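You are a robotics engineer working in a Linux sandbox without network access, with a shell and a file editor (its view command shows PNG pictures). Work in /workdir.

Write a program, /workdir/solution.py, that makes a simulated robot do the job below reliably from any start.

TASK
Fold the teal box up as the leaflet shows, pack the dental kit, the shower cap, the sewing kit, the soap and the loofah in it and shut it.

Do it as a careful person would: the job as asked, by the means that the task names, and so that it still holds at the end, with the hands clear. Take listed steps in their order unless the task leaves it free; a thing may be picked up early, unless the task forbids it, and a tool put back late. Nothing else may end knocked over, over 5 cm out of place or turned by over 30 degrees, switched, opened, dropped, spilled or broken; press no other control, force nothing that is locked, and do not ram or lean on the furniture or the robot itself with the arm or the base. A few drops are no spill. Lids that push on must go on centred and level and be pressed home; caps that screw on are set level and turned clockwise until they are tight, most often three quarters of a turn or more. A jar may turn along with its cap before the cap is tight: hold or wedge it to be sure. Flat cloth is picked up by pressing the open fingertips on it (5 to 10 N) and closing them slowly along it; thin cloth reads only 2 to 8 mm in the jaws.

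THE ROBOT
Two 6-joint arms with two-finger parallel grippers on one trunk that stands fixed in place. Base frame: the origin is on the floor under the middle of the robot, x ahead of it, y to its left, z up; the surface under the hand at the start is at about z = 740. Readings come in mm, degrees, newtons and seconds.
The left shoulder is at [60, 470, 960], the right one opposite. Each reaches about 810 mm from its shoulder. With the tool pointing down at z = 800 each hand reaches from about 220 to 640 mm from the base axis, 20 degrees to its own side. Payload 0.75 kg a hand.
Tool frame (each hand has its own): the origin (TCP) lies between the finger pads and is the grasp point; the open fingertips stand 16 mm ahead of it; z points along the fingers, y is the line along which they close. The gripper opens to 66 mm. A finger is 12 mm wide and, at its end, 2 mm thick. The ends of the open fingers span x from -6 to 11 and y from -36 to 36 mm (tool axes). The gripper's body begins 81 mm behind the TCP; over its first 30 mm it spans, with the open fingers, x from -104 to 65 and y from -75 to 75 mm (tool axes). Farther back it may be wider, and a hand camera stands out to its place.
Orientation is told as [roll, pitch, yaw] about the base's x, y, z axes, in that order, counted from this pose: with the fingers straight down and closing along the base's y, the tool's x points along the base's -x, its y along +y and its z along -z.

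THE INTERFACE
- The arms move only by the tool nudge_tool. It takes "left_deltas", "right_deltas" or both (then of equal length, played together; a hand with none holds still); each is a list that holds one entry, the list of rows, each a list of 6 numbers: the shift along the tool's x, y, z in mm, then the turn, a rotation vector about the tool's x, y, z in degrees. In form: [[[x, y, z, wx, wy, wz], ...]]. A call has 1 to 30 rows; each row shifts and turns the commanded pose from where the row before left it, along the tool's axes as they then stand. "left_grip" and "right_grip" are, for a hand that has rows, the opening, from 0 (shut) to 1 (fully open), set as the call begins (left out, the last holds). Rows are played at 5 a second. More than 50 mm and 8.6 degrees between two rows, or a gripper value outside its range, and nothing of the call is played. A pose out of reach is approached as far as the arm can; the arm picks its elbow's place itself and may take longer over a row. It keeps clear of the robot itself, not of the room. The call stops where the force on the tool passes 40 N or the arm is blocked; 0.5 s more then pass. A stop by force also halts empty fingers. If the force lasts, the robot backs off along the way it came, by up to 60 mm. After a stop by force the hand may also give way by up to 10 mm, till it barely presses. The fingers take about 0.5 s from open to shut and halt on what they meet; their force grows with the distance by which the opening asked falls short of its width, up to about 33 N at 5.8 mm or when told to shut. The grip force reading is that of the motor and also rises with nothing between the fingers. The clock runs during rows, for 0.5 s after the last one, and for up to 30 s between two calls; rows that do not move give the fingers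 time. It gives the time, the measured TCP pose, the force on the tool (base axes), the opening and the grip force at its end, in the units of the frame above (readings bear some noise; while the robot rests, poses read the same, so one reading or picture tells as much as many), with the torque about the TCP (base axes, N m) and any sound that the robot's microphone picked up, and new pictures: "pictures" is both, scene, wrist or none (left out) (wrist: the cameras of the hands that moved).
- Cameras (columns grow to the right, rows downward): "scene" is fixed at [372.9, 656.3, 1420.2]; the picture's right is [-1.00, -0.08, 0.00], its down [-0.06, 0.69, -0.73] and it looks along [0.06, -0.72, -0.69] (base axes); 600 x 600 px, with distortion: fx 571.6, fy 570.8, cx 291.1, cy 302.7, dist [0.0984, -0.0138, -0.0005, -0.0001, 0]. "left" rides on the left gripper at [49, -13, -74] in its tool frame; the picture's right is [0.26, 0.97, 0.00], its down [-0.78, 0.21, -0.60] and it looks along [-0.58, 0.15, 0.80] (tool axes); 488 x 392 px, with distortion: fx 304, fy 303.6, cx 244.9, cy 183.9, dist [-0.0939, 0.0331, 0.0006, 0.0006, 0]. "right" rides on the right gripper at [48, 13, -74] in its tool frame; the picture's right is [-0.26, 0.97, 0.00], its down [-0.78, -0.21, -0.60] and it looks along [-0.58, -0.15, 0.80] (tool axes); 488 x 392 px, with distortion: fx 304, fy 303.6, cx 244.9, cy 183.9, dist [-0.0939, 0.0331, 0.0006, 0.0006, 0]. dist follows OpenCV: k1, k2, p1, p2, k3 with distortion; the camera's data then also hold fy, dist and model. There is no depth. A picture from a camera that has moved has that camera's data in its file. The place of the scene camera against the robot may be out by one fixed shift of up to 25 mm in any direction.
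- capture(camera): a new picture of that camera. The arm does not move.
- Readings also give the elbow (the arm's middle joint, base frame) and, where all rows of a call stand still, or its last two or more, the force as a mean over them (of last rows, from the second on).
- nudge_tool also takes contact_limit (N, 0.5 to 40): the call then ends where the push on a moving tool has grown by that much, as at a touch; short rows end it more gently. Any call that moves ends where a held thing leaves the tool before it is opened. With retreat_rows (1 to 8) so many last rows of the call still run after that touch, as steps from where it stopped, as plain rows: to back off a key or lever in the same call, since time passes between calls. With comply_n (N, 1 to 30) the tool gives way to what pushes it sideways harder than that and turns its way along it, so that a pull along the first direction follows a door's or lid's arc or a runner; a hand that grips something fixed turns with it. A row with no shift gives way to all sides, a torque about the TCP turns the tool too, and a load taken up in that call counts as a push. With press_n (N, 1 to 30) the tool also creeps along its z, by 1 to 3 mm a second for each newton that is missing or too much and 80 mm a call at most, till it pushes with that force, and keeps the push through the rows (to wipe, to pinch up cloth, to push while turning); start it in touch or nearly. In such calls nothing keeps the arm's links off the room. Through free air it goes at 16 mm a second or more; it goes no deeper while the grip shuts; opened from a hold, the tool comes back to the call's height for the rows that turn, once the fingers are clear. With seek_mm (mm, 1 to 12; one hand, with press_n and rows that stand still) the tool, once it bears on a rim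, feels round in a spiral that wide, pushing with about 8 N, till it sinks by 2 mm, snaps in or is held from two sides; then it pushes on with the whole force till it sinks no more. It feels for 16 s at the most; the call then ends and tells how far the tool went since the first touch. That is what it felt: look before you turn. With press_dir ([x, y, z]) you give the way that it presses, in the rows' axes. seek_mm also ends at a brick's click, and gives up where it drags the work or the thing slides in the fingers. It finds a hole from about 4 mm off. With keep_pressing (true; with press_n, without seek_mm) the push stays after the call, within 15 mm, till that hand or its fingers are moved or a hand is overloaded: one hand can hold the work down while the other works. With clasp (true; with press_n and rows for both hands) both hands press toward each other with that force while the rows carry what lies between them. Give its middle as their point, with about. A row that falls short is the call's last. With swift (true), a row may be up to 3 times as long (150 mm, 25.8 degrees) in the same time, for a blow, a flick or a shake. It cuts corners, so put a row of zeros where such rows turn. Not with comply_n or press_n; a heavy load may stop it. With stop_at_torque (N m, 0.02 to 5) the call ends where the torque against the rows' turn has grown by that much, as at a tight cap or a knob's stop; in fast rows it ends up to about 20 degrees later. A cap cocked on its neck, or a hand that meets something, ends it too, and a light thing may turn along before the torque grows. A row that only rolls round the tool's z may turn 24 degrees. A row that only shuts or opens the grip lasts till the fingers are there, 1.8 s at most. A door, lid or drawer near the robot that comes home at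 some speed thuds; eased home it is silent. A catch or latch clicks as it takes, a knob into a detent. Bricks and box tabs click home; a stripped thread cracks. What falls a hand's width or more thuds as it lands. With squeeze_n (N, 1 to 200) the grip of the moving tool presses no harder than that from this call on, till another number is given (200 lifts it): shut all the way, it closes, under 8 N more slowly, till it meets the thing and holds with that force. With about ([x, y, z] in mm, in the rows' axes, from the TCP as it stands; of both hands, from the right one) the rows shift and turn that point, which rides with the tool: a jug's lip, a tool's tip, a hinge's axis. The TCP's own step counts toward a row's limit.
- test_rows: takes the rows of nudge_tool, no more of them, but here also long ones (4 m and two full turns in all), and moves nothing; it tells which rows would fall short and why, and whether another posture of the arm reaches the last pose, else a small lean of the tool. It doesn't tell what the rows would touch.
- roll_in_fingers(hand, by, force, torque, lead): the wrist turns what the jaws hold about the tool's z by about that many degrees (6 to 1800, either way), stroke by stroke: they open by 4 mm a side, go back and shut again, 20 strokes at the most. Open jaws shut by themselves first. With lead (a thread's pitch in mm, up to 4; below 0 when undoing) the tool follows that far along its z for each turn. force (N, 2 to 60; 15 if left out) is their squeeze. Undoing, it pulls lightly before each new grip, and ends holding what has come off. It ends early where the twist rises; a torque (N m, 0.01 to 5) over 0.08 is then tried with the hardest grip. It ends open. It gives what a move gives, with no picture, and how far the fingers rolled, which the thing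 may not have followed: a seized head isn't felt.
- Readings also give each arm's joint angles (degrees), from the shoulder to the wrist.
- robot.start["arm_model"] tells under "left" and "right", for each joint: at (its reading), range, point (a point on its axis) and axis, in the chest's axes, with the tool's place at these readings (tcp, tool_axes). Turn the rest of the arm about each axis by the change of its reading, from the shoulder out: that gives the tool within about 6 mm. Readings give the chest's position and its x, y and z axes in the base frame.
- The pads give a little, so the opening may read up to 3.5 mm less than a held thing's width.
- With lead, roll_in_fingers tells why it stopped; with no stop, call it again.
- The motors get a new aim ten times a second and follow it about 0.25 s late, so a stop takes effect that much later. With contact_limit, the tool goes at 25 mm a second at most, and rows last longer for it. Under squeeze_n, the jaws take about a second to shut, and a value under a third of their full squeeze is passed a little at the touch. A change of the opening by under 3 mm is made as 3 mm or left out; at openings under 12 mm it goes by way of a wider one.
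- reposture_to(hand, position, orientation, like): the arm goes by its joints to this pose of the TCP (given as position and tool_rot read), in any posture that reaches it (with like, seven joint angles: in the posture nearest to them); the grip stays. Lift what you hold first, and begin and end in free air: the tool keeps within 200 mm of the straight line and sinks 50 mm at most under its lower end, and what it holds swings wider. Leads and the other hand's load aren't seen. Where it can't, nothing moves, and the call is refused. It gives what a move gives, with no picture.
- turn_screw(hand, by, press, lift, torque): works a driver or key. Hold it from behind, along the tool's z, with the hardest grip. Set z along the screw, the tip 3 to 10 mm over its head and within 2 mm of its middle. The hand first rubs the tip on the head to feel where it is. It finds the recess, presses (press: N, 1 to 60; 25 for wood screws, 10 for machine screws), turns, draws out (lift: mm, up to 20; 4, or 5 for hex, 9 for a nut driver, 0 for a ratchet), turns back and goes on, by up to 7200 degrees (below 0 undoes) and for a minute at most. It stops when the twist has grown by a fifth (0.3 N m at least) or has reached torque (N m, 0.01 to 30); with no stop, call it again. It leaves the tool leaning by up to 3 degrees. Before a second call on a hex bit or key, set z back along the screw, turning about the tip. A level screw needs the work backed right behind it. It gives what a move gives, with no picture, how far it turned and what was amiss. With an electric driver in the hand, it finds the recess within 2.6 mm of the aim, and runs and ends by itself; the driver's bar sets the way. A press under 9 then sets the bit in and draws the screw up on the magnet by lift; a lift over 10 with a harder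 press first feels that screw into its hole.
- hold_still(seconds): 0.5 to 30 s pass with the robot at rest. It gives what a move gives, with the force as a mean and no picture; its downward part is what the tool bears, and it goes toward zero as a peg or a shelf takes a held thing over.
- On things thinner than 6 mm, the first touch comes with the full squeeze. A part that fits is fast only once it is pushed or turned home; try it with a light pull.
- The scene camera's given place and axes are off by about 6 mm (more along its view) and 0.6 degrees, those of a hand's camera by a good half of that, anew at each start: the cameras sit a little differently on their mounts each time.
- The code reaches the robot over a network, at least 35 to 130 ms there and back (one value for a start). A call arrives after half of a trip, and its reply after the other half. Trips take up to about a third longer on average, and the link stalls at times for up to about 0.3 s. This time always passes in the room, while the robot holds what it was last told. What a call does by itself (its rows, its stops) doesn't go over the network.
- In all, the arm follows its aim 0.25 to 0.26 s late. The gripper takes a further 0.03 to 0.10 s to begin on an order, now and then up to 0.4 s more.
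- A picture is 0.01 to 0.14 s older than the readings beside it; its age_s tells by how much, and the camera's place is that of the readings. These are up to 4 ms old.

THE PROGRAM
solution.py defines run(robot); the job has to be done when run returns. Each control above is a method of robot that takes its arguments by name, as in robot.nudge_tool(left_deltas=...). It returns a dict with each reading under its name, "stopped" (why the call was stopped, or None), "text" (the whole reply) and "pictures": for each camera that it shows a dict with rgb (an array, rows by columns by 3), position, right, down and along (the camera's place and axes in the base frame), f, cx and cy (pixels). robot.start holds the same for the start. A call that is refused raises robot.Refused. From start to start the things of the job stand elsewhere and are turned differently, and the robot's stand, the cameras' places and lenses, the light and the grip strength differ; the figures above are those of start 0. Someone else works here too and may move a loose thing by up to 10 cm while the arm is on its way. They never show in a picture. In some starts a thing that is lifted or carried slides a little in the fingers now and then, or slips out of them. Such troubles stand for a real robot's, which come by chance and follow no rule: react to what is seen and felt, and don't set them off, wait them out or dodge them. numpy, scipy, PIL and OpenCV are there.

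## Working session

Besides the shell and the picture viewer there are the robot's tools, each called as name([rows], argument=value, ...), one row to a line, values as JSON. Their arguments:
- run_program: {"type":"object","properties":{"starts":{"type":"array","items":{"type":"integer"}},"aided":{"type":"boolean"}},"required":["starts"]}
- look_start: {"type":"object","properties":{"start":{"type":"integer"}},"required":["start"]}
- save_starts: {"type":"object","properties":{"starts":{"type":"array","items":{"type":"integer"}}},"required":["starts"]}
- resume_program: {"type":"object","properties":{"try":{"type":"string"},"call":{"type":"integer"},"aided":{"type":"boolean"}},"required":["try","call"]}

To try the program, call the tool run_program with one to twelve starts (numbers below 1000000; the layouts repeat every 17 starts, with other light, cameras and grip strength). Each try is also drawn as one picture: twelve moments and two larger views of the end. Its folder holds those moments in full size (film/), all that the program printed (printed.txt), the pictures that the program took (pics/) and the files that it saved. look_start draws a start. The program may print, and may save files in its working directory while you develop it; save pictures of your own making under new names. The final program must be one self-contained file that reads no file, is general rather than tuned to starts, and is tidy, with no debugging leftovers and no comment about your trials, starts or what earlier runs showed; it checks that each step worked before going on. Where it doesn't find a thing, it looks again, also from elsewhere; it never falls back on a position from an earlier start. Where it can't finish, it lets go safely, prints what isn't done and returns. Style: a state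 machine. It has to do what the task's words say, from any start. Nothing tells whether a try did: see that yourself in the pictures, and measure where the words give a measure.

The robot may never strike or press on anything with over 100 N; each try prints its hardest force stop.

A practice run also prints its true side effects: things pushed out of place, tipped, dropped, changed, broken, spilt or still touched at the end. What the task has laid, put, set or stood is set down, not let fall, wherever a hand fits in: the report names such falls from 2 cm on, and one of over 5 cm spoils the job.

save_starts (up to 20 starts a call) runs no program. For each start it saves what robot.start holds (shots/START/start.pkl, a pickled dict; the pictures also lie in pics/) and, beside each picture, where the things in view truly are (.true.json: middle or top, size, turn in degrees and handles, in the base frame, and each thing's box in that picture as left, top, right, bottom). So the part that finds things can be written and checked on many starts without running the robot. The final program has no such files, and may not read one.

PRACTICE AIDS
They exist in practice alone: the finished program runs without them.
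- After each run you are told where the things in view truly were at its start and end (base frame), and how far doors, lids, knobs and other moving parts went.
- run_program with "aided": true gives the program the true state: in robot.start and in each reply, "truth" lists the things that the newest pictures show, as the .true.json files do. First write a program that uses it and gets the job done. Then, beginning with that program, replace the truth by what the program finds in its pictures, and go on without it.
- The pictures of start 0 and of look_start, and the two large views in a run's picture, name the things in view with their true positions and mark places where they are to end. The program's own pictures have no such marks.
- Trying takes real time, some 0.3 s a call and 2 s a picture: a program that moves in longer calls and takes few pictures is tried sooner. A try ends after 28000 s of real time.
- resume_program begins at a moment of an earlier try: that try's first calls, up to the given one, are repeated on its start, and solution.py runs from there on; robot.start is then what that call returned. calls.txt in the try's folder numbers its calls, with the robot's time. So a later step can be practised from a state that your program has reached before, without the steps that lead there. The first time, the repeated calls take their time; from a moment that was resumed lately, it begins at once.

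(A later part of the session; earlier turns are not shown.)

```bash
cd /workdir && cat src/p6_plan.py
```

```text
# ------------------------------------------------------------------ planning

SIDES = ['right', 'left']
EARS = [f'{side}_{end}_ear' for end in ('front', 'back') for side in SIDES]
TRAY = SIDES + EARS + ['front', 'top', 'inner']
LID_PARTS = ['right_wing', 'left_wing', 'flap']
STAGES = [SIDES, EARS, ['front'], ['inner'], ['tabs'], ['back'], LID_PARTS]
WALL_TOP = 54.1
ENOUGH, AMPLE = 12, 20

Stroke = namedtuple('Stroke', 'frame moves flip cost')
Plan = namedtuple('Plan', 'score margin hand stroke hold')


def poses_of(stroke):
    return stroke.frame @ np.array([M for m in stroke.moves for M in m.poses]) @ rot('z', stroke.flip)


def pressing(spots, tilts):
    """Poses in which the shut fingers stand on these spots, with the spot and the tilt of each."""
    turns = np.r_[grid([0], [0], range(0, 360, 90)), grid(range(0, 360, 45), tilts, range(0, 360, 90))]
    heading, tilt, spin = np.tile(turns, (len(spots), 1)).T
    spots = np.repeat(spots, len(turns), 0)
    return shift(*spots.T) @ shift(z=5 * sind(tilt)) @ rot('z', heading) @ rot('y', tilt) @ rot('z', spin) @ shift(z=TIP) @ DOWN, spots, tilt


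def snagging(poses):
    """Whether fingers in these poses lie so flat that their thin ends would catch in the card."""
    return abs(poses[..., 2, 1]) > .6


def slippery(poses):
    """Whether fingers that stand in these poses touch with their smooth flank instead of their pads."""
    return poses[..., 2, 0] < -.4


def places_of(rows):
    """The frames of footprints at rows of x, y and yaw."""
    return shift(rows[..., 0], rows[..., 1], TABLE) @ rot('z', rows[..., 2])


def tipping(state, tilt):
    """The states of the box while it is rocked about its back crease to this tilt."""
    return [BOX.state(state, tilt=t) for t in np.linspace(state[4], tilt, int(np.ceil(abs(tilt - state[4]) / 4)) + 1)]


def wall_grips(state):
    """Poses that pinch a standing wall of the box, in the frame of its base, each with a cost."""
    walls = [(side, 0, state[BOX.index(side)]) for side in SIDES if state[BOX.index(side)] > 65]
    if state[BOX.index('top')] > 80:
        walls.append(('front', -3.4, 90))
    level = BOX.state(unplaced(state), tilt=0)
    grips = [(BOX.crease(level, wall) @ rot('y', 90 - angle) @ pad(u, v, 30, roll=roll, point=MID) @ rot('z', flip),
              abs(v) / 25 + abs(roll) / 10 + 5 * (wall == 'front'))
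             for wall, u, angle in walls for v, roll, flip in grid((-45, 0, 45), range(-45, 46, 15), (0, 180))]
    lid = BOX.blocks(level, TRAY + ['base'])
    return [(pose, cost) for pose, cost in grips if gap(placed(hand_balls(36), pose @ shift(z=np.array([0, -30, -60]))), lid).min() > 3]


class Step:
    """One fold of the box in this state: the strokes that make it, and where the other hand may hold the box down.

    All is given in the frame of the box's footprint.
    """

    def __init__(self, name, state):
        self.name = name
        self.before = BOX.state(unplaced(state), tilt=state[BOX.index('back')] * (name in LID_PARTS + ['back']))
        self.strokes, self.spots, self.press, self.tilts = [], None, 0, (20, 35, 50)
        self.swept, self.failures, self.clearance, self.share, self.tolerance = [], [], 3, .8, 6
        kind = ('side' if name in SIDES else 'ear' if name in EARS else 'lid_part' if name in LID_PARTS else name)
        self.after = BOX.state(self.before, **getattr(self, 'design_' + kind)())
        self.states = [self.before, *self.swept, self.after]
        self.keys = np.array([P[np.linspace(0, len(P) - 1, 14).round().astype(int)] for P in map(poses_of, self.strokes)])
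        self.cost = np.array([[s.cost] for s in self.strokes], float)
        self.pair = 99 + 0 * self.cost
        if self.press:
            self.choose_holds()

    def vary(self, failures, slips):
        """Has what has failed tried in another way, and a hand that has slipped off the front wall stand farther in."""
        self.cost = self.cost + np.random.default_rng(failures).uniform(0, 6 * min(failures, 2), self.cost.shape)
        if self.name == 'shut':
            self.holds = shift(y=min(slips, 3)) @ self.holds

    def angle(self, part):
        return self.before[BOX.index(part)]

    def achieved(self, state, lenient):
        """Whether the box in this state shows the fold."""
        def angle(*parts):
            return sum(state[BOX.index(part)] for part in parts)

        if self.name in ('inner', 'tabs'):
            return angle('front') > 78 and angle('top', 'inner') > 160
        if self.name == 'shut':
            return angle('back', 'lid') > 174 and angle('flap') > 80
        least = {'front': 12, 'back': 24, 'flap': 40}.get(self.name, 85.5 if self.name in SIDES and not lenient else 80)
        return angle(self.name) > least and (self.name != 'front' or angle('top', 'inner') > 48)

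    def add(self, frame, moves, cost=0):
        self.strokes += [Stroke(frame, moves, flip, cost) for flip in (0, 180)]

    def sweep(self, part, passed, failed):
        self.swept += [BOX.state(self.before, **{part: a}) for a in passed]
        self.failures += [BOX.state(self.before, **{part: a}) for a in failed]

    def design_side(self):
        crease = BOX.crease(self.before, self.name)
        for v, s, lean in itertools.product((-58, 0, 58), (1, -1), (7, 22)):
            self.add(crease @ shift(y=v - 6 * s), bend(51.5, 42, self.angle(self.name), 166, 15, s, lean), abs(v) / 30 + lean / 5)
        self.spots, self.press = grid(range(-60, 61, 30), (-110, -60, -30, 0, 30, 60, 110), [3]), 22
        self.sweep(self.name, (45, 125, 165), range(0, 80, 12))
        return {self.name: 88, self.name + '_front_ear': -36, self.name + '_back_ear': -36}

    def design_ear(self):
        x, y = BOX.hinges[BOX.names.index(self.name)][:2, 3]
        turn = np.sign(x * y)
        for tilt in (0, 12):
            self.add(shift(x, y) @ rot('z', 0 if x > 0 else 180), twist_ear(self.angle(self.name), turn, tilt), tilt / 6)
        self.spots, self.press = grid((-75, -35, 0, 35, 75), (-178, -155, -115, -55, -20, 20, 55, 115, 160, 200), [3]), 15
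        self.sweep(self.name, (30, 160), range(-40, 60, 15))
        return {self.name: 90}

    def design_front(self):
        for v, s in itertools.product((-12, 0, 12), (1, -1)):
            moves = raise_front(self.angle('front'), self.angle('top') + self.angle('inner'), s)
            self.add(BOX.crease(self.before, 'front') @ shift(y=v - 6 * s), moves, abs(v) / 8)
        self.spots, self.press = grid(range(-60, 61, 20), (0, 20, 40, 55), [3]), 20
        self.swept = [BOX.state(self.before, front=60, top=45, inner=20)]
        self.failures = [BOX.state(self.before, front=f, top=t, inner=t) for f in (0, 25) for t in (0, 12, 25, 40) if f + t < 65]
        return dict(front=29, top=45, inner=20)

    def design_inner(self):
        for v, roll in itertools.product((-10, 0, 10), (-12, 0, 12)):
            self.add(BOX.crease(self.before, 'front') @ shift(y=v), roll_over(self.angle('front'), roll), abs(v) / 6 + abs(roll) / 4)
        self.spots, self.press = grid(range(-60, 61, 20), (15, 35, 55), [3]), 16
        self.swept = [BOX.state(self.before, front=88, top=45, inner=20)]
        self.failures = [BOX.state(self.before, front=f, top=t, inner=t) for f in (20, 45, 65, 80) for t in (33, 52, 70)]
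        return dict(dict.fromkeys(TRAY, 90), top=82, inner=97)

    def design_tabs(self):
        for v, roll in itertools.product((-20, 0, 20), (-20, 0, 20)):
            self.add(BOX.crease(self.before, 'front') @ shift(y=v), press_home(v, roll), abs(v) / 10 + abs(roll) / 4)
        self.failures = [BOX.state(self.before, front=f, top=50, inner=55) for f in (45, 60, 80)]
        return dict.fromkeys(TRAY, 90)

    def design_back(self):
        def tipped(*angles):
            return [BOX.state(self.before, back=a, tilt=a) for a in angles]

        crease = BOX.crease(tipped(0)[0], 'back')
        for v, lean, roll in itertools.product((-35, 0, 35), (15, 40), (-25, 0, 25)):
            self.add(crease @ shift(y=v), tip_up(max(0, self.angle('back')), lean, roll), abs(v) / 20 + abs(roll) / 8 + lean / 20)
        self.spots, self.press, self.tilts = grid((-18, 0, 18), (108, 116), [3]), 20, (35, 50)
        self.swept, self.failures = tipped(25, 70, 92), tipped(0, 12, 24, 48) + [BOX.state(self.before, back=45, tilt=0)]
        return dict(back=36, tilt=36)

    def design_lid_part(self):
        self.before[BOX.index('lid')] = 0
        top, offsets = (105, (-45, 0, 45)) if self.name == 'flap' else (172, (-20, 0, 20))
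        for v, s, lean in itertools.product(offsets, (1, -1), (7, 22)):
            self.add(BOX.crease(self.before, self.name) @ shift(y=v), bend(43.3, 32, self.angle(self.name), top, 9, s, lean), abs(v) / 30 + lean / 5)
        self.spots, self.press = grid(range(-60, 61, 30), (195, 220, 250, 275) + (110, 160) * (self.name != 'flap'), [3]), 20
        self.sweep(self.name, (45, 90, top), range(0, int(at_rest(top)) - 10, 12))
        return {self.name: at_rest(top)}

    def design_shut(self):
        for v, roll in itertools.product((-45, -15, 15, 45), (-24, -12, 0, 12, 24)):
            moves = shut_lid(self.angle('back'), self.angle('lid'), roll)
            self.add(BOX.crease(self.before, 'back') @ shift(y=v), moves, abs(v) / 30 + abs(roll) / 5)
        self.spots, self.press, self.tilts = grid(range(-45, 46, 15), [-78.5], [WALL_TOP]), 18, (50, 62)
        self.clearance, self.share, self.tolerance = 4.5, .45, 1.3
        self.swept = [BOX.state(self.before, back=90, lid=a, flap=f) for a, f in ((0, 58), (30, 58), (56, 58), (66, 90), (80, 90))]
        self.failures = [BOX.state(self.before, back=b, lid=a, flap=90 if a + b > 160 else 58) for b in (47, 70, 88) for a in range(0, 85, 10)]
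        if self.angle('back') + self.angle('lid') > 160:
            self.before[BOX.index('flap')] = 90
        return dict(back=90, lid=90, flap=90, right_wing=92, left_wing=92)

    def within_reach(self, places):
        """A quick test of places for the box: whether the wrists could be near enough to the shoulders."""
        def near(hand, poses):
            wrists = poses[..., :3, 3] - HAND * poses[..., :3, 2]
            shoulders = np.einsum('nji,nj->ni', places[:, :3, :3], SHOULDER[hand] - places[:, :3, 3])
            return np.any([(norm(shoulders[:, None] - w) < 592).all(1) for w in wrists], 0)

        return np.any([near(hand, self.keys) & (near(other, self.holds[::3, None]) if self.press else True) for hand, other in OTHER.items()], 0)

    def choose_holds(self):
        """Keeps the poses of the holding hand that are clear of the card and of the working hand."""
        holds, spots, tilt = pressing(self.spots, self.tilts)
        balls = hand_balls(0)
        card = [block for s in self.states[:-1] for block in BOX.blocks(s)]
        clear = gap(placed(balls[balls[:, 2] < 0], holds), card + [(shift(z=-500), TABLE_TOP[1])]) >= self.clearance
        clear &= ~snagging(holds)
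        holds, spots, tilt = holds[clear], spots[clear], tilt[clear]
        hull, radii = placed(HULL, holds)
        pair = np.array([np.min([apart(placed(HULL, M), (hull, radii)) for M in keys[::2]], 0) for keys in self.keys])
        offside = np.array([abs(apply(inv(s.frame), spots)[:, 1]) for s in self.strokes]) * (self.name not in EARS)
        pair[offside > (62 if self.name == 'shut' else 90)] = -99
        used = pair.max(0) >= ENOUGH
        self.holds, self.spots, self.pair = holds[used], spots[used], pair[:, used]
        self.cost = self.cost + (tilt / 7 + offside / 8 + 10 * slippery(holds))[:, used]


class Chart:
    """The places to which the box in this state can slide, as rows of x, y and yaw, with the ways there."""

    def __init__(self, room, state):
        self.room, self.state, self.walled = room, state, bool(wall_grips(state))
        here = state[[0, 1, 3]]
        cells = grid(range(-30, 31), range(-45, 46), range(-30, 31) if self.walled else [0])
        rows = here + cells * [16, 16, 6]
        reached = np.min([norm(rows[:, :2] - at[:2]) for at in SHOULDER.values()], 0) < 760
        cells = cells[reached & (rows[:, 0] > min(230, here[0] - 1)) & (abs(rows[:, 1] - 60) < max(330, abs(here[1] - 60) + 1)) | ~cells.any(1)]
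        cells = cells[np.argsort(norm(cells), kind='stable')]
        clear = room.fits(state, places_of(here + cells * [16, 16, 6]))
        free = clear >= min(6, clear[0] - 2)
        self.rows = here + cells[free] * [16, 16, 6]
        i, j = cKDTree(cells[free]).query_pairs(1.8, output_type='ndarray').T
        lengths = norm((self.rows[i] - self.rows[j]) * [1, 1, 2]) * (1 + 6 / np.clip(clear[free][j], 2, 30))
        graph = csr_matrix((lengths, (i, j)), shape=(len(self.rows),) * 2)
        self.far, self.before = csgraph.dijkstra(graph, False, 0, return_predecessors=True)

    def way(self, k):
        """The states of the box along a smooth way to a place."""
        way = [k]
        while way[-1]:
            way.append(self.before[way[-1]])
        way = self.rows[way[::-1]]
        for _ in range(30 * (len(way) > 2)):
            smooth = (way[:-2] + way[1:-1] + way[2:]) / 3
            ok = self.room.fits(self.state, places_of(smooth)) >= np.minimum(self.room.fits(self.state, places_of(way[1:-1])), 16)
            way[1:-1][ok] = smooth[ok]
        return [BOX.state(self.state, x=x, y=y, yaw=yaw) for x, y, yaw in way]


class Room:
    """The table with what stands on it; tells where the box may lie and how the hands can work on it."""

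    def __init__(self, desk, leaflet, offsets):
        self.desk, self.board, self.offsets = stand(desk), [], offsets
        behind = walls(self.desk, {0: DESK[0] - 10, 90: DESK[1] - 10, -90: DESK[1] - 10})
        self.fixtures = leaflet_blocks(stand(leaflet), 10) + [wall for wall in behind if gap((np.array([*SHOULDER.values()]), 600), [wall]) < 0]

    def inside(self, points):
        """How far points lie within the table's edges."""
        return (DESK - abs(apply(inv(self.desk), points)[..., :2])).min(-1)

    def fits(self, state, places):
        """The room (mm) around the box in this state when its footprint is at these places."""
        if len(places) > 2000:
            return np.concatenate([self.fits(state, part) for part in np.array_split(places, len(places) // 1000)])
        rim = BOX.rim_points(BOX.frames(unplaced(state)))[::7]
        raised = rim[rim[:, 2] > 12]
        room = gap((apply(places, rim), 0), self.fixtures + self.board + [COLUMN])
        if len(raised):
            room = np.minimum(room, gap((apply(places, raised), 0), [DECK]))
        middle = (0, 200 if state[4] > 20 else 0, 0)
        return np.minimum(room, self.inside(apply(places, [middle])[..., 0, :]) - 50)

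    def free(self, hand, poses, opening=OPEN, board=True, sunk=0):
        """The room left to a hand at work, which keeps off the board too unless it works there."""
        room = reach(hand, poses, self.offsets[hand], sunk)
        near = room > 0
        balls = arm_balls(hand, poses[near], hand_balls(opening))
        room[near] = np.minimum(room[near], gap(balls, self.fixtures + self.board * board) + 4)
        return room

    def plan(self, step, place, least=ENOUGH, thorough=True):
        """The best way to do a step with the box at this place, if there is one."""
        keys, plans = place @ step.keys, []
        tips = apply(keys, [OUTER, INNER])
        footed = np.where(tips[..., 2] < TABLE + 6, self.inside(tips) - 15, 99).min((1, 2))
        for hand, other in OTHER.items():
            margin = np.minimum(np.minimum(self.free(hand, keys).min(1) * unbroken(hand, keys), footed)[:, None], step.pair)
            if step.press:
                margin[:, (margin.max(0) < least) | (self.inside(apply(place, step.spots)) < 25)] = -99
                used = margin.max(0) >= least
                margin[:, used] = np.minimum(margin[:, used], self.free(other, place @ step.holds[used], 0, sunk=12))
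            score = np.where(margin < least, -np.inf, np.minimum(margin, 28) - step.cost)
            for k in np.argsort(-score, axis=None)[:30 if thorough else 1]:
                i, j = np.unravel_index(k, score.shape)
                if score[i, j] == -np.inf:
                    break
                hold, m = step.holds[j] if step.press else None, min(margin[i, j], 28)
                if step.press and thorough:
                    m = min(m, apart(arm_balls(hand, keys[i]), arm_balls(other, place @ hold)).min())
                if m >= least:
                    plans.append(Plan(m - step.cost[i, j], m, hand, step.strokes[i], hold))
        return max(plans, key=lambda p: p.score, default=None)

    def roomy(self, states, chart):
        """The numbers of the places on a chart where these states of the box fit, shuffled, each with a value."""
        places = places_of(chart.rows)
        clear = np.where(np.isfinite(chart.far), 30., 0)
        for s in states:
            ok = clear >= ENOUGH
            clear[ok] = np.minimum(clear[ok], self.fits(s, places[ok]))
        fitting = np.random.default_rng(0).permutation(np.flatnonzero(clear >= ENOUGH))
        return fitting, (clear / 3 - chart.far / 35)[fitting]

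    def workplaces(self, step, chart):
        """Values and numbers of places on a chart where a step can be done."""
        places, rated = places_of(chart.rows), []
        fitting, values = self.roomy(step.states[::-1], chart)
        near = step.within_reach(places[fitting])
        for k, value in zip(fitting[near][:2000], values[near]):
            plan = len(rated) < 120 and self.plan(step, places[k], AMPLE - 4, False)
            if plan:
                rated.append((value + 2 * plan.score, k))
        return [(value, k) for value, k in sorted(rated, reverse=True)[:60] if self.plan(step, places[k], AMPLE - 4)]

    def ranked(self, rated, steps, chart):
        """The numbers of rated places, the best first: those where as many of these steps as may be can follow."""
        def worth(value, k):
            plans = (self.suits(step, places_of(chart.rows[k]), AMPLE - 4, False) for step in steps)
            return value + sum(6 + plan.score / 3 for plan in itertools.takewhile(bool, plans))

        return [k for _, k in sorted(rated, key=lambda pair: -worth(*pair))]

    def suits(self, step, place, least=ENOUGH, thorough=True):
        """Like plan, where the box also has room for the step."""
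        if min(self.fits(s, place[None])[0] for s in step.states) >= least - 8:
            return self.plan(step, place, least, thorough)

    def best_hand(self, paths, costs, opening, board=True):
        """The hand and the number of the path that it can follow best, if there is any."""
        margins = np.array([self.free(hand, paths, opening, board).min(1) * unbroken(hand, paths) for hand in HANDS])
        score = np.where(margins >= ENOUGH, np.minimum(margins, 28) - costs, -np.inf)
        h, k = np.unravel_index(score.argmax(), score.shape)
        return (HANDS[h], k) if score[h, k] > -np.inf else None

    def legs(self, states):
        """Hands with their paths that pinch a wall and take the box through these states, and the state after each."""
        grips, costs = map(np.array, zip(*wall_grips(states[0])))
        paths = np.array([BOX.frames(s)[0] for s in states]) @ grips[:, None]
        legs, first = [], 0
        while first < len(states) - 1:
            margins = np.array([self.free(hand, paths[:, first:], 36) for hand in HANDS])
            jumps = np.array([abs(np.diff(ik(hand, paths[:, first:]), axis=1)).max(-1) > 60 for hand in HANDS])
            margins = np.minimum.accumulate(np.where(np.insert(jumps, 0, False, -1), 0, margins), -1)
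            steady = [s[4] in (states[0][4], states[-1][4]) for s in states[first:]]
            ends = np.flatnonzero((margins >= ENOUGH + 2).any((0, 1)) & steady)
            if not ends.any() or len(legs) == 4:
                return None
            h, k = np.unravel_index(np.argmax(np.minimum(margins[..., ends[-1]], 28) - costs - 99 * (margins[..., ends[-1]] < ENOUGH)), margins.shape[:2])
            legs.append((HANDS[h], paths[k, first:first + ends[-1] + 1], states[first + ends[-1]]))
            first += ends[-1]
        return legs

    def slide(self, spots, way, blocks, gripping):
        """A hand and its path that set the shut fingers on one of the spots, clear of the blocks, and take them along a way."""
        poses, spots, tilt = pressing(spots, (15, 30, 42, 52))
        clear = np.min([gap(placed(hand_balls(0), shift(z=z) @ poses), blocks) for z in (0, 15, 30)], 0)
        usable = (clear > 3) & (gap(placed(hand_balls(0)[1:7], poses), [TABLE_TOP]) > 0) & ~((slippery(poses) | snagging(poses)) & gripping)
        cost = tilt / 6 + norm(spots - spots.mean(0)) / 25 - np.minimum(clear, 18)
        paths = shift(*way.T) @ poses[usable, None]
        best = usable.any() and self.best_hand(paths[:, ::max(1, len(way) // 4)], cost[usable], 0, False)
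        return (best[0], paths[best[1]]) if best else None

    def shove(self, shape, state, heading, distance, turn, blocks, height=0):
        """A hand and its path that push a cuboid by its side: in line with its middle, or so far aside that it turns as wanted."""
        way, aside = apply(rot('z', heading), [(1, 0, 0), (0, -1, 0)])
        normals = apply(rot('z', state[3]), [(1, 0, 0), (0, 1, 0), (-1, 0, 0), (0, -1, 0)])
        k = np.argmax(normals @ way / np.tile(shape.size[:2], 2))
        slant = normals[k] @ way
        if slant < cosd(29):
            return None
        for off in (np.clip(100 * np.radians(turn) / np.expm1(distance / 170), -25, 25), 0):
            spot = state[:3] + [0, 0, height] + off * aside - way * (shape.size[k % 2] / 2 + 16 + off * aside @ normals[k]) / slant
            push = self.slide(spot[None], np.linspace(0, distance + 11 / slant, 9)[:, None] * way, blocks + shape.blocks(state), False)
            if push:
                return push
```

```bash
cd /workdir && cat src/p7_pack.py; sed -n 1,300p src/p8_job.py
```

```text
# ------------------------------------------------------------------ packing

LONG_SLOTS = np.array([(0., 60)])
SHORT_SLOTS = grid((-42, 42), (16, -39))
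PICK_PLAY, PUT_PLAY, STRETCHED = 18, 7, 9
FLOOR = (np.array([0, 5., 0]), np.array([91., 76, 0]))

Item = namedtuple('Item', 'shape state')
Transfer = namedtuple('Transfer', 'hand grip width goal direct')


def item_grips(shape):
    """Poses that take an item by two of its sides, in its own frame, with the width between the jaws and a cost.

    Grips that lean or lie off the middle reach farther, and cost more than STRETCHED.
    """
    options = [(axis, roll, off, lean, flip) for axis in (0, 1) if shape.size[axis] < OPEN - 8
               for roll, off, lean, flip in itertools.product(range(-48, 49, 12), (0, .15, .3, .42)[:3 + is_long(shape)], (0, -13, 13), (0, 180))
               if (abs(roll) > 30 or not off and not lean) and (shape.size[axis] < 35 or not lean)]
    axis, roll, off, lean, flip = np.array(options).T
    width, length = shape.size[axis.astype(int)], shape.size[1 - axis.astype(int)]
    height = np.maximum(shape.size[2] / 2, 3 + 8 * cosd(roll) + 6 * abs(sind(roll))) + 18 * abs(sind(lean))
    poses = (rot('z', 90 * axis) @ shift(0, -off * length * np.sign(roll), height) @ rot('y', lean) @ rot('x', roll)
             @ ACROSS @ shift(z=8 - TIP) @ rot('z', flip))
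    stretch = 20 * off + abs(lean) / 3
    return poses, width, abs(roll) / 8 + np.maximum(width - 48, 0) / 4 + stretch + STRETCHED * (stretch > 0)


def is_long(shape):
    return shape.size[0] > 100


def outline_points(shape):
    return shape.rim[shape.rim[:, 2] == 0][::2] + [0, 0, shape.size[2] / 2]


def in_box(item, box, slack):
    """Whether an item lies within the box, clear of where wings and flap go."""
    points = apply(inv(stand(box)) @ stand(item.state), outline_points(item.shape))
    return (abs(points - FLOOR[0])[:, :2] < FLOOR[1][:2] + slack).all()


def straddles(room, hand, poses, opening, blocks):
    """The room (mm) for a hand that comes straight down to these poses among the blocks."""
    margin = room.free(hand, poses, opening, False)
    for z in (0, 20, 45):
        ok = margin >= ENOUGH
        raised = shift(z=z) @ poses[ok]
        margin[ok] = np.minimum(margin[ok], np.minimum(reach(hand, raised, room.offsets[hand]), 11 + 2 * gap(placed(hand_balls(opening), raised), blocks)))
    return margin


def leeway(item, box, packed, places):
    """The room around an item at these places in the box."""
    points = apply(places, outline_points(item.shape))
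    walls = (FLOOR[1][:2] - abs(apply(inv(stand(box)), points) - FLOOR[0])[..., :2]).min((1, 2))
    return np.minimum(walls, gap((points, 0), packed))


def berths(item, box, packed, reserved):
    """Free places for an item on the floor of the box, each with a cost; the long slot may be reserved."""
    slots = LONG_SLOTS if is_long(item.shape) else SHORT_SLOTS
    offsets = grid(range(-12, 13, 6), range(-12, 13, 3), range(0, 360, 90))
    if len(slots) == 1:
        offsets = grid((-10, 0, 10), (-10, -6, -3, 0, 3), (0, 180))
    elif reserved:
        packed = packed + [(stand(box) @ shift(*LONG_SLOTS[0]), np.array([75., 24, 30]))]
    x, y, yaw = np.concatenate([offsets + [*slot, 0] for slot in slots]).T
    places = stand(box) @ shift(x, y, 3) @ rot('z', yaw)
    clear = leeway(item, box, packed, places)
    turned = yaw % 180 > 0
    near_flap = np.maximum(np.where(turned, *item.shape.size[:2]) / 2 - y - 60, 0)
    cost = .8 * np.tile(norm(offsets[:, :2]), len(slots)) + 8 * turned + near_flap - np.minimum(clear, 8) + y / (4 if reserved else -40)
    return places[clear >= 4], cost[clear >= 4]


def piles(item, box, packed):
    """Places for an item on top of those that lie on the floor of the box, each with a cost."""
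    tops = np.array([pose @ shift(z=half[2]) for pose, half in packed if pose[2, 3] - half[2] < TABLE + 4]).reshape(-1, 1, 4, 4)
    places = (tops @ rot('z', np.arange(0, 360, 30))).reshape(-1, 4, 4)
    clear = leeway(item, box, packed, places)
    return places[clear >= 4], -np.minimum(clear, 20)[clear >= 4] / 3


def ratings(room, shape, blocks, places, play, wanted=True):
    """How well each hand, with each (wanted) grip, gets at an item at each of the places."""
    grips, widths, costs = item_grips(shape)
    margins = np.zeros((len(HANDS), len(grips), len(places)))
    for h, k in np.argwhere(np.broadcast_to(wanted, margins.shape[:2])):
        margins[h, k] = straddles(room, HANDS[h], places @ grips[k], min(OPEN, widths[k] + play), blocks)
    return np.where(margins >= ENOUGH, np.minimum(margins, 20) - costs[:, None] / 2, -np.inf)


def picks(room, shape, blocks, pose):
    """The ratings for taking an item from this pose; a hand stretches only if it has to."""
    rating = ratings(room, shape, blocks, pose[None], PICK_PLAY)
    plain = item_grips(shape)[2][:, None] < STRETCHED
    return np.where(plain | ~(np.isfinite(rating) & plain).any(1, keepdims=True), rating, -np.inf)


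def slot_share(room, item, blocks, stopovers, box, places):
    """For each place of the box, the share of its slots to which an item can be taken; half counts if it needs a new grip."""
    shape, pose, card = item.shape, stand(item.state), BOX.blocks(box, ['base'])
    grips, widths, costs = item_grips(shape)
    slots = LONG_SLOTS if is_long(shape) else SHORT_SLOTS
    spots = shift(*slots.T, 3)[:, None] @ rot('z', np.arange(0, 360, 180 if is_long(shape) else 90))
    direct = np.isfinite(picks(room, shape, blocks, pose)[..., 0])
    there = np.isfinite(ratings(room, shape, blocks, stopovers, PICK_PLAY, direct | (costs < STRETCHED)))
    regripped = (there & there[direct].any(0)).any(-1)
    open_way = np.zeros(direct.shape + (len(places),), bool)
    for h, k in np.argwhere(direct):
        centres, radii = arm_balls(HANDS[h], pose @ grips[k], hand_balls(OPEN))
        open_way[h, k] = np.minimum(*(gap((apply(inv(places), centres + [0, 0, z]), radii), card) for z in (0, 50))) > 12
    share = np.zeros((len(places), len(slots)))
    for h, k in np.argwhere(direct | regripped):
        poses = spots @ grips[k]
        worth = (1 - costs[k] / 60) * np.where(open_way[h, k], 1, .5 * regripped[h, k] * open_way.any((0, 1)))
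        for slot, turn in np.argwhere(gap(placed(hand_balls(widths[k] + PUT_PLAY), poses), card) > 2):
            todo = np.flatnonzero(share[:, slot] < worth)
            todo = todo[straddles(room, HANDS[h], places[todo] @ poses[slot, turn], OPEN, []) > ENOUGH + 4]
            share[todo, slot] = worth[todo]
    return share.mean(1)


def transfer(room, item, blocks, goals, costs, stopovers):
    """The best way to take an item to one of the goals or, failing that, to a stopover from which it can be done."""
    grips, widths, grip_costs = item_grips(item.shape)
    pick = picks(room, item.shape, blocks, stand(item.state))
    score = pick + ratings(room, item.shape, blocks, goals, PUT_PLAY, np.isfinite(pick[..., 0])) - costs
    direct = np.isfinite(score).any()
    if np.isfinite(pick).any() and not direct:
        put = ratings(room, item.shape, blocks, goals, PUT_PLAY, grip_costs < STRETCHED) - costs
        goals, there = stopovers, ratings(room, item.shape, blocks, stopovers, PICK_PLAY, np.isfinite(pick[..., 0]) | np.isfinite(put).any(-1))
        onward = (there + put.max(-1, keepdims=True, initial=-np.inf)).max((0, 1))
        score = pick + there + onward - norm(goals[:, :2, 3] - item.state[:2]) / 60
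    if np.isfinite(score).any():
        h, k, n = np.unravel_index(score.argmax(), score.shape)
        return Transfer(HANDS[h], grips[k], widths[k], goals[n], direct)
# ------------------------------------------------------------------ the job

CARD_SQUEEZE, ITEM_SQUEEZE = 200, 10
GRIPPED = {'pinched': 8, 'gripped': 14}
SWERVES = np.array(sorted(range(-80, 81, 5), key=abs))
TRIES = 8
SLIPPED = 'the box has slipped from under the fingers'
OWN_SPACE = 620


class Job:
    """A state machine: each state does one thing, checks it and returns the next state."""

    def __init__(self, robot):
        self.hands, self.sight = Hands(robot), Sight()
        self.room = self.box = self.board = self.board_home = self.board_waits = None
        self.items, self.done, self.tries = {}, set(), Counter()
        self.step = self.plan = None
        self.doubted, self.piling = BOX.state(), False
        self.state = self.survey

    def run(self):
        while self.state:
            try:
                self.state = self.state()
            except Failed as trouble:
                self.state = self.recover(trouble)

    def attempt(self, what, most=TRIES):
        self.tries[what] += 1
        if self.tries[what] > most:
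            raise Hopeless(what + ' keeps failing')

    # -------------------------------------------------------------- knowing what is where

    def item_blocks(self, but=None):
        return [block for name, item in self.items.items() if name != but for block in item.shape.blocks(item.state)]

    def blocks(self, but=None):
        """All that a travelling hand has to keep clear of."""
        return self.room.fixtures + BOARD.blocks(self.board) + BOX.blocks(self.box) + self.item_blocks(but)

    def refresh_room(self):
        loose = [block for item in self.items.values() if item.state[2] < TABLE + 1 for block in item.shape.blocks(item.state)]
        self.room.board = [(stand(self.board) @ shift(z=15), np.array([90., 120, 15]))] + loose

    def floor_at(self, point, name):
        """The height of what an item at this point lies on."""
        packed = [item for other, item in self.items.items() if other != name and other in self.done and item.state[2] < TABLE + 4]
        under = [state[2] + shape.thick for shape, state in [(BOARD, self.board), (BOX, self.box)] + packed if shape.bears(state, point)]
        return max(under, default=TABLE)

    def tour(self, target, blocks, been, distances=(330, 420), steep=False):
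        """Pictures of a point from hand poses unlike those in been; steep ones look into the box."""
        goals = {}
        for h in HANDS[::-1]:
            poses = self.hands.outlooks(h, target, distances)
            poses = poses[self.hands.room(h, poses, blocks, goals.get(OTHER[h])) > 35]
            if len(poses):
                q = ik(h, poses) * [1, 1, 1, 1, 1, .5]
                novelty = np.min([norm(q - p) for p in been[h]], 0) if been.setdefault(h, []) else 0
                slant = np.degrees(np.arccos(-(poses @ self.hands.mount[h])[:, 2, 2]))
                k = np.argmax(novelty - 2 * self.hands.effort(h, poses) - steep * slant)
                goals[h] = poses[k]
                been[h].append(q[k])
            else:
                goals[h] = self.hands.rest(h, blocks)
        self.hands.travel(goals, blocks, dict.fromkeys(goals, OPEN))
        return self.hands.capture(*goals)

    def bends(self, state):
        latched = state[BOX.index('front')] == 90 and (self.hands.clicks or 'tabs' in self.done)
        return bends(state, TRAY if latched else [])

    def check_box(self, views):
        """Whether these views agree that the box lies where it was seen last; one place is doubted only once."""
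        state = self.sight.follow(BOX, views, self.box, 130, 30)[0]
        here, there = self.sight.agreement(BOX, views, [self.box, state])
        if offset(state, self.box) < 20 or there < here + max(.15 * abs(here), 15) or offset(self.doubted, self.box) < 10:
            return True
        self.doubted = self.box
        return False

    def watch_box(self, views, rivals=()):
        """Follows the box into these views; rivals are other shapes that it may have taken."""
        def likeliest(*places):
            states = [np.r_[place[:4], form[4:]] for form in (self.box, *rivals) for place in places]
            return states[np.argmax(self.sight.agreement(BOX, views, states) + 15 * (np.arange(len(states)) < len(places)))]

        state = likeliest(self.box)
        for _ in range(1 + bool(rivals)):
            state = likeliest(self.sight.follow(BOX, views, state, 130, 30, self.bends(state))[0], state)
        self.place_box(self.sight.fit(BOX, views, state, BOX.modes(x=3, y=3, yaw=1) + self.bends(state), (12, 8, 5, 3, 3))[0])

    def place_box(self, state):
        """Notes a new state of the box; what is packed goes along."""
        for name, (shape, place) in self.items.items():
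            if BOX.bears(self.box, place[:3]) and not BOARD.bears(self.board, place[:3]):
                self.items[name] = Item(shape, carried(place, self.box, state))
        self.box = state

    def imagine(self, box, board):
        """The job as it would be with the box and the board in these states."""
        then = copy.copy(self)
        then.board = board
        then.items = {name: Item(shape, carried(state, self.board, board) if BOARD.bears(self.board, state[:3]) else state)
                      for name, (shape, state) in self.items.items()}
        then.place_box(box)
        return then

    def look_at_box(self, point=(0, 0, 0), rivals=()):
        """Looks at a point in the frame of the box with all cameras; gives the views."""
        lids = [BOX.blocks(np.r_[self.box[:4], form[4:]], set(BOX.names) - {'lid', 'flap'}) for form in rivals if form[BOX.index('lid')] > 5]
        views = self.tour(apply(stand(self.box), point), sum(lids, self.blocks()), {}) + self.hands.capture('scene')
        self.watch_box(views, rivals)
        return views

    def watch_item(self, name, views, radius):
        """Follows an item into these views; tells whether it was seen."""
        shape, state = self.items[name]
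        yaw, period = state[3], 90 if np.ptp(shape.size[:2]) < 5 else 180
        self.sight.screen = BOX.frames(self.box)
        for radius in (radius, 10):
            state, _, points = self.sight.follow(shape, views, state, radius, 90)
            state[2:4] = self.floor_at(state[:3], name), yaw + (state[3] - yaw + period / 2) % period - period / 2
        if points >= 14:
            self.items[name] = Item(shape, state)
        return points >= 14

    def look_at_board(self, expected):
        """Follows the board, which has gone where most of the items on it have gone."""
        views = self.tour(np.r_[expected, TABLE], self.blocks(), {}) + self.hands.capture('scene')
        guesses = []
        for name, (_, old) in list(self.items.items()):
            if BOARD.bears(self.board, old[:3]) and self.watch_item(name, views, 160):
                guesses.append(carried(self.board, old, self.items[name].state))
        guess = np.median(guesses, 0) if guesses else self.sight.follow(BOARD, views, np.r_[expected, self.board[2:]], 60, 20)[0]
        self.board = self.sight.fit(BOARD, views, guess, BOARD.modes(x=5, y=5, yaw=3), (12, 8, 5, 3))[0]
        for name in self.unpacked():
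            self.watch_item(name, views, 10)
        self.refresh_room()

    # -------------------------------------------------------------- states

    def survey(self):
        """Finds leaflet, blank, board and items, and calibrates arms and cameras on the blank's outline."""
        self.attempt('the survey', 3)
        hands, sight = self.hands, self.sight
        views = hands.capture(*HANDS, 'scene') if self.tries['the survey'] > 1 else hands.views
        leaflet = sight.find_leaflet(views, np.array([650, 50, TABLE, -90]), 560, 90)[0]
        box = sight.find(BOX, views, BOX.state(x=380, y=50), 330, 180, 22)[0]
        unknown = walls(np.eye(4), dict.fromkeys(range(-90, 91, 30), OWN_SPACE))
        blocks = leaflet_blocks(stand(leaflet), 40) + [(shift(z=TABLE), np.array([2000, 2000, 50]))] + unknown
        been = {}
        for y in (0, -200, 50, -330, -100):
            views = views + self.tour(apply(stand(box), (0, y, 0)), blocks, been, (260, 340, 420))
        views = [v for v in views if v.camera != 'scene'] + hands.capture('scene')
        box = sight.find(BOX, views, box, 130, 30, 14)[0]
        box, _, points = sight.fit(BOX, views, box, BOX.modes(x=30, y=30, yaw=5), (40, 30, 20, 14, 10, 7, 5, 3, 3), True)
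        if points < 300:
            raise Failed('the blank is not clearly seen')
        for h, arm in hands.arm.items():
            arm.offsets = sight.errors[h][6:]
            arm.aim, arm.last = arm.pose(), arm.q
        leaflet = sight.find_leaflet(views, leaflet, 45, 10)[0]
        kit = sight.find(ITEMS['dental kit'], views, BOARD.state(x=450, y=-50, z=TABLE + BOARD.thick), 500, 90, 14)[0]
        views += self.tour(kit[:3], blocks, been)
        self.box, self.board, self.items = box, BOARD.state(kit, z=TABLE), {name: Item(shape, kit) for name, shape in ITEMS.items()}
        for radius in (260, 10):
            unseen = [name for name in ITEMS if not self.watch_item(name, views, radius)]
            if unseen:
                raise Failed('not found: ' + ', '.join(unseen))
            x, y = np.mean([item.state[:2] for item in self.items.values()], 0)
            self.board = sight.follow(BOARD, views, BOARD.state(self.board, x=x, y=y), 60, 90)[0]
        self.board_home = self.board.copy()
        things = [shape.rim_points(shape.frames(state)) for shape, state in ((BOX, self.box), (BOARD, self.board))]
        desk = sight.find_desk(views, np.r_[(leaflet + box[:4])[:3] / 2, leaflet[3] + 90], things)
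        self.room = Room(desk, leaflet, {h: arm.offsets for h, arm in hands.arm.items()})
        self.refresh_room()
        return self.choose

    def choose(self):
        """Decides what comes next."""
        stages = [[name for name in stage if name not in self.done] for stage in STAGES]
        self.queue = [stage for stage in stages if stage] + [['shut']]
        if len(self.queue) > 1:
            return self.prepare
        if self.box[4]:
            return self.set_out
        if self.board_due():
            return self.put_board_back
        if self.unpacked():
            return self.pack
        if 'inspection' not in self.done:
            return self.inspect
        return self.finish if 'shut' in self.done else self.prepare

    def unpacked(self):
        return [name for name in ITEMS if name not in self.done]

    def board_due(self):
        """Whether the board has been moved for something that is done now."""
        return self.board_waits is not None and self.board_waits <= self.done

    def prepare(self):
        """Looks for a fold of the present stage that can be made where the box lies."""
        for name in self.queue[0]:
            self.step = Step(name, self.box)
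            self.step.vary(self.tries['getting to ' + name] // 2, self.tries[SLIPPED])
            self.plan = abs(self.step.before[4] - self.box[4]) < 15 and self.room.suits(self.step, stand(self.box))
            if self.plan:
                return self.fold
        return self.move_box

    def move_box(self):
        """Takes the box to a place where the next folds can be made."""
        self.attempt('moving the box for ' + self.queue[0][0], 7)
        steps, state = [], self.box
        for name in sum(self.queue, [])[:4]:
            steps.append(Step(name, state))
            state = steps[-1].after
        tilt = steps[0].before[4]
        later = list(itertools.takewhile(lambda step: bool(step.before[4]) == bool(tilt), steps[1:]))
        chart = Chart(self.room, BOX.state(self.box, tilt=max(tilt, self.box[4])))
        if self.bring_box(chart, self.room.ranked(self.room.workplaces(steps[0], chart), later, chart), tilt):
            return self.choose
        return self.make_room

    def set_out(self):
        """Lays the box down where items can be brought to it and, if it may be, where it can be shut."""
        def serving(goals):
            useless = []
            for k in goals:
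                x, y, yaw = row = chart.rows[k]
                if len(useless) < 25 and not any(norm((row - other) * [1, 1, 2]) < 50 for other in useless):
                    if self.imagine(BOX.state(self.box, x=x, y=y, yaw=yaw, tilt=0), board).next_item():
                        yield k
                    else:
                        useless.append(row)

        self.attempt('moving the box for packing', 9)
        chart, shut = Chart(self.room, self.box), Step('shut', self.box)
        board = self.board_home if self.board_due() else self.board
        if self.board_waits is not None:
            self.room.board += BOARD.blocks(self.board_home)
        fitting, values = (a[:4000] for a in self.room.roomy([shut.before], chart))
        for name, weight in zip(self.unpacked(), (120, 40, 40, 40, 40)):
            values = values + weight * self.imagine(self.box, board).ease(name, places_of(chart.rows[fitting]))
        rated = sorted(zip(values, fitting), reverse=True)
        goals = self.room.ranked(rated[:250], [shut], chart) + [k for _, k in rated[250:]]
        self.refresh_room()
        if self.bring_box(chart, serving(goals), 0) or self.box[4] and self.bring_box(chart, goals, 0):
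            return self.choose
        if self.box[4]:
            raise Hopeless('no place for packing')
        self.piling = True
        return self.choose if self.next_item() else self.dislodge

    def bring_box(self, chart, goals, tilt):
        """Takes the box to the first of the goals that it can be brought to; tells whether there was one."""
        for way in map(chart.way, itertools.islice(goals, 40)):
            if chart.walled:
                legs = self.room.legs(tipping(self.box, way[0][4])[:-1] + way + tipping(way[-1], tilt)[1:])
            else:
                spots = apply(stand(self.box), grid(range(-60, 61, 30), range(-60, 61, 30), [3]))
                leg = self.room.slide(spots, (np.array(way) - way[0])[:, :3], self.room.board, True)
                legs = leg and len(way) > 1 and [(*leg, way[-1])]
            for hand, path, state in legs or []:
                self.pinch_along(hand, path) if chart.walled else self.slide_along(hand, path, 14, 5)
                self.place_box(state)
                self.look_at_box((0, 130 * bool(state[4]), 0), [BOX.state(state, tilt=t) for t in (0, state[BOX.index('back')])])
            if legs:
                return True
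        return False

    def make_room(self):
        """Pushes the board away from the box till the folds are made."""
        x, y = self.board[:2] - self.box[:2]
        self.board_waits = set(sum(self.queue[:-1] or self.queue, [])) | (self.board_waits or set())
        if not self.shift_board((120, 100, 80, 60, 40), atand(y, x) + SWERVES):
            raise Hopeless('no place for the fold ' + self.queue[0][0])
        return self.choose

    def fetch_board(self):
        """Pushes the board so that an item on it comes within reach."""
        name = self.unpacked()[0]
        self.board_waits = {name}
        if not self.shift_board((70, 95, 120, 45), range(0, 360, 15), lambda then: then.within_reach(name) > AMPLE - 4):
            raise Hopeless('the ' + name + ' is out of reach')
        return self.choose

    def put_board_back(self):
        """Pushes the board home: straight, by way of another place, or once the box is shut."""
        self.attempt('putting the board back')
        self.look_at_board(self.board[:2])
        if self.push_board(self.board_home, 15) < 35:
            self.board_waits = None
        elif not self.shift_board((40, 70, 100), range(0, 360, 15)):
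            self.board_waits = {'shut'}
        return self.choose
```

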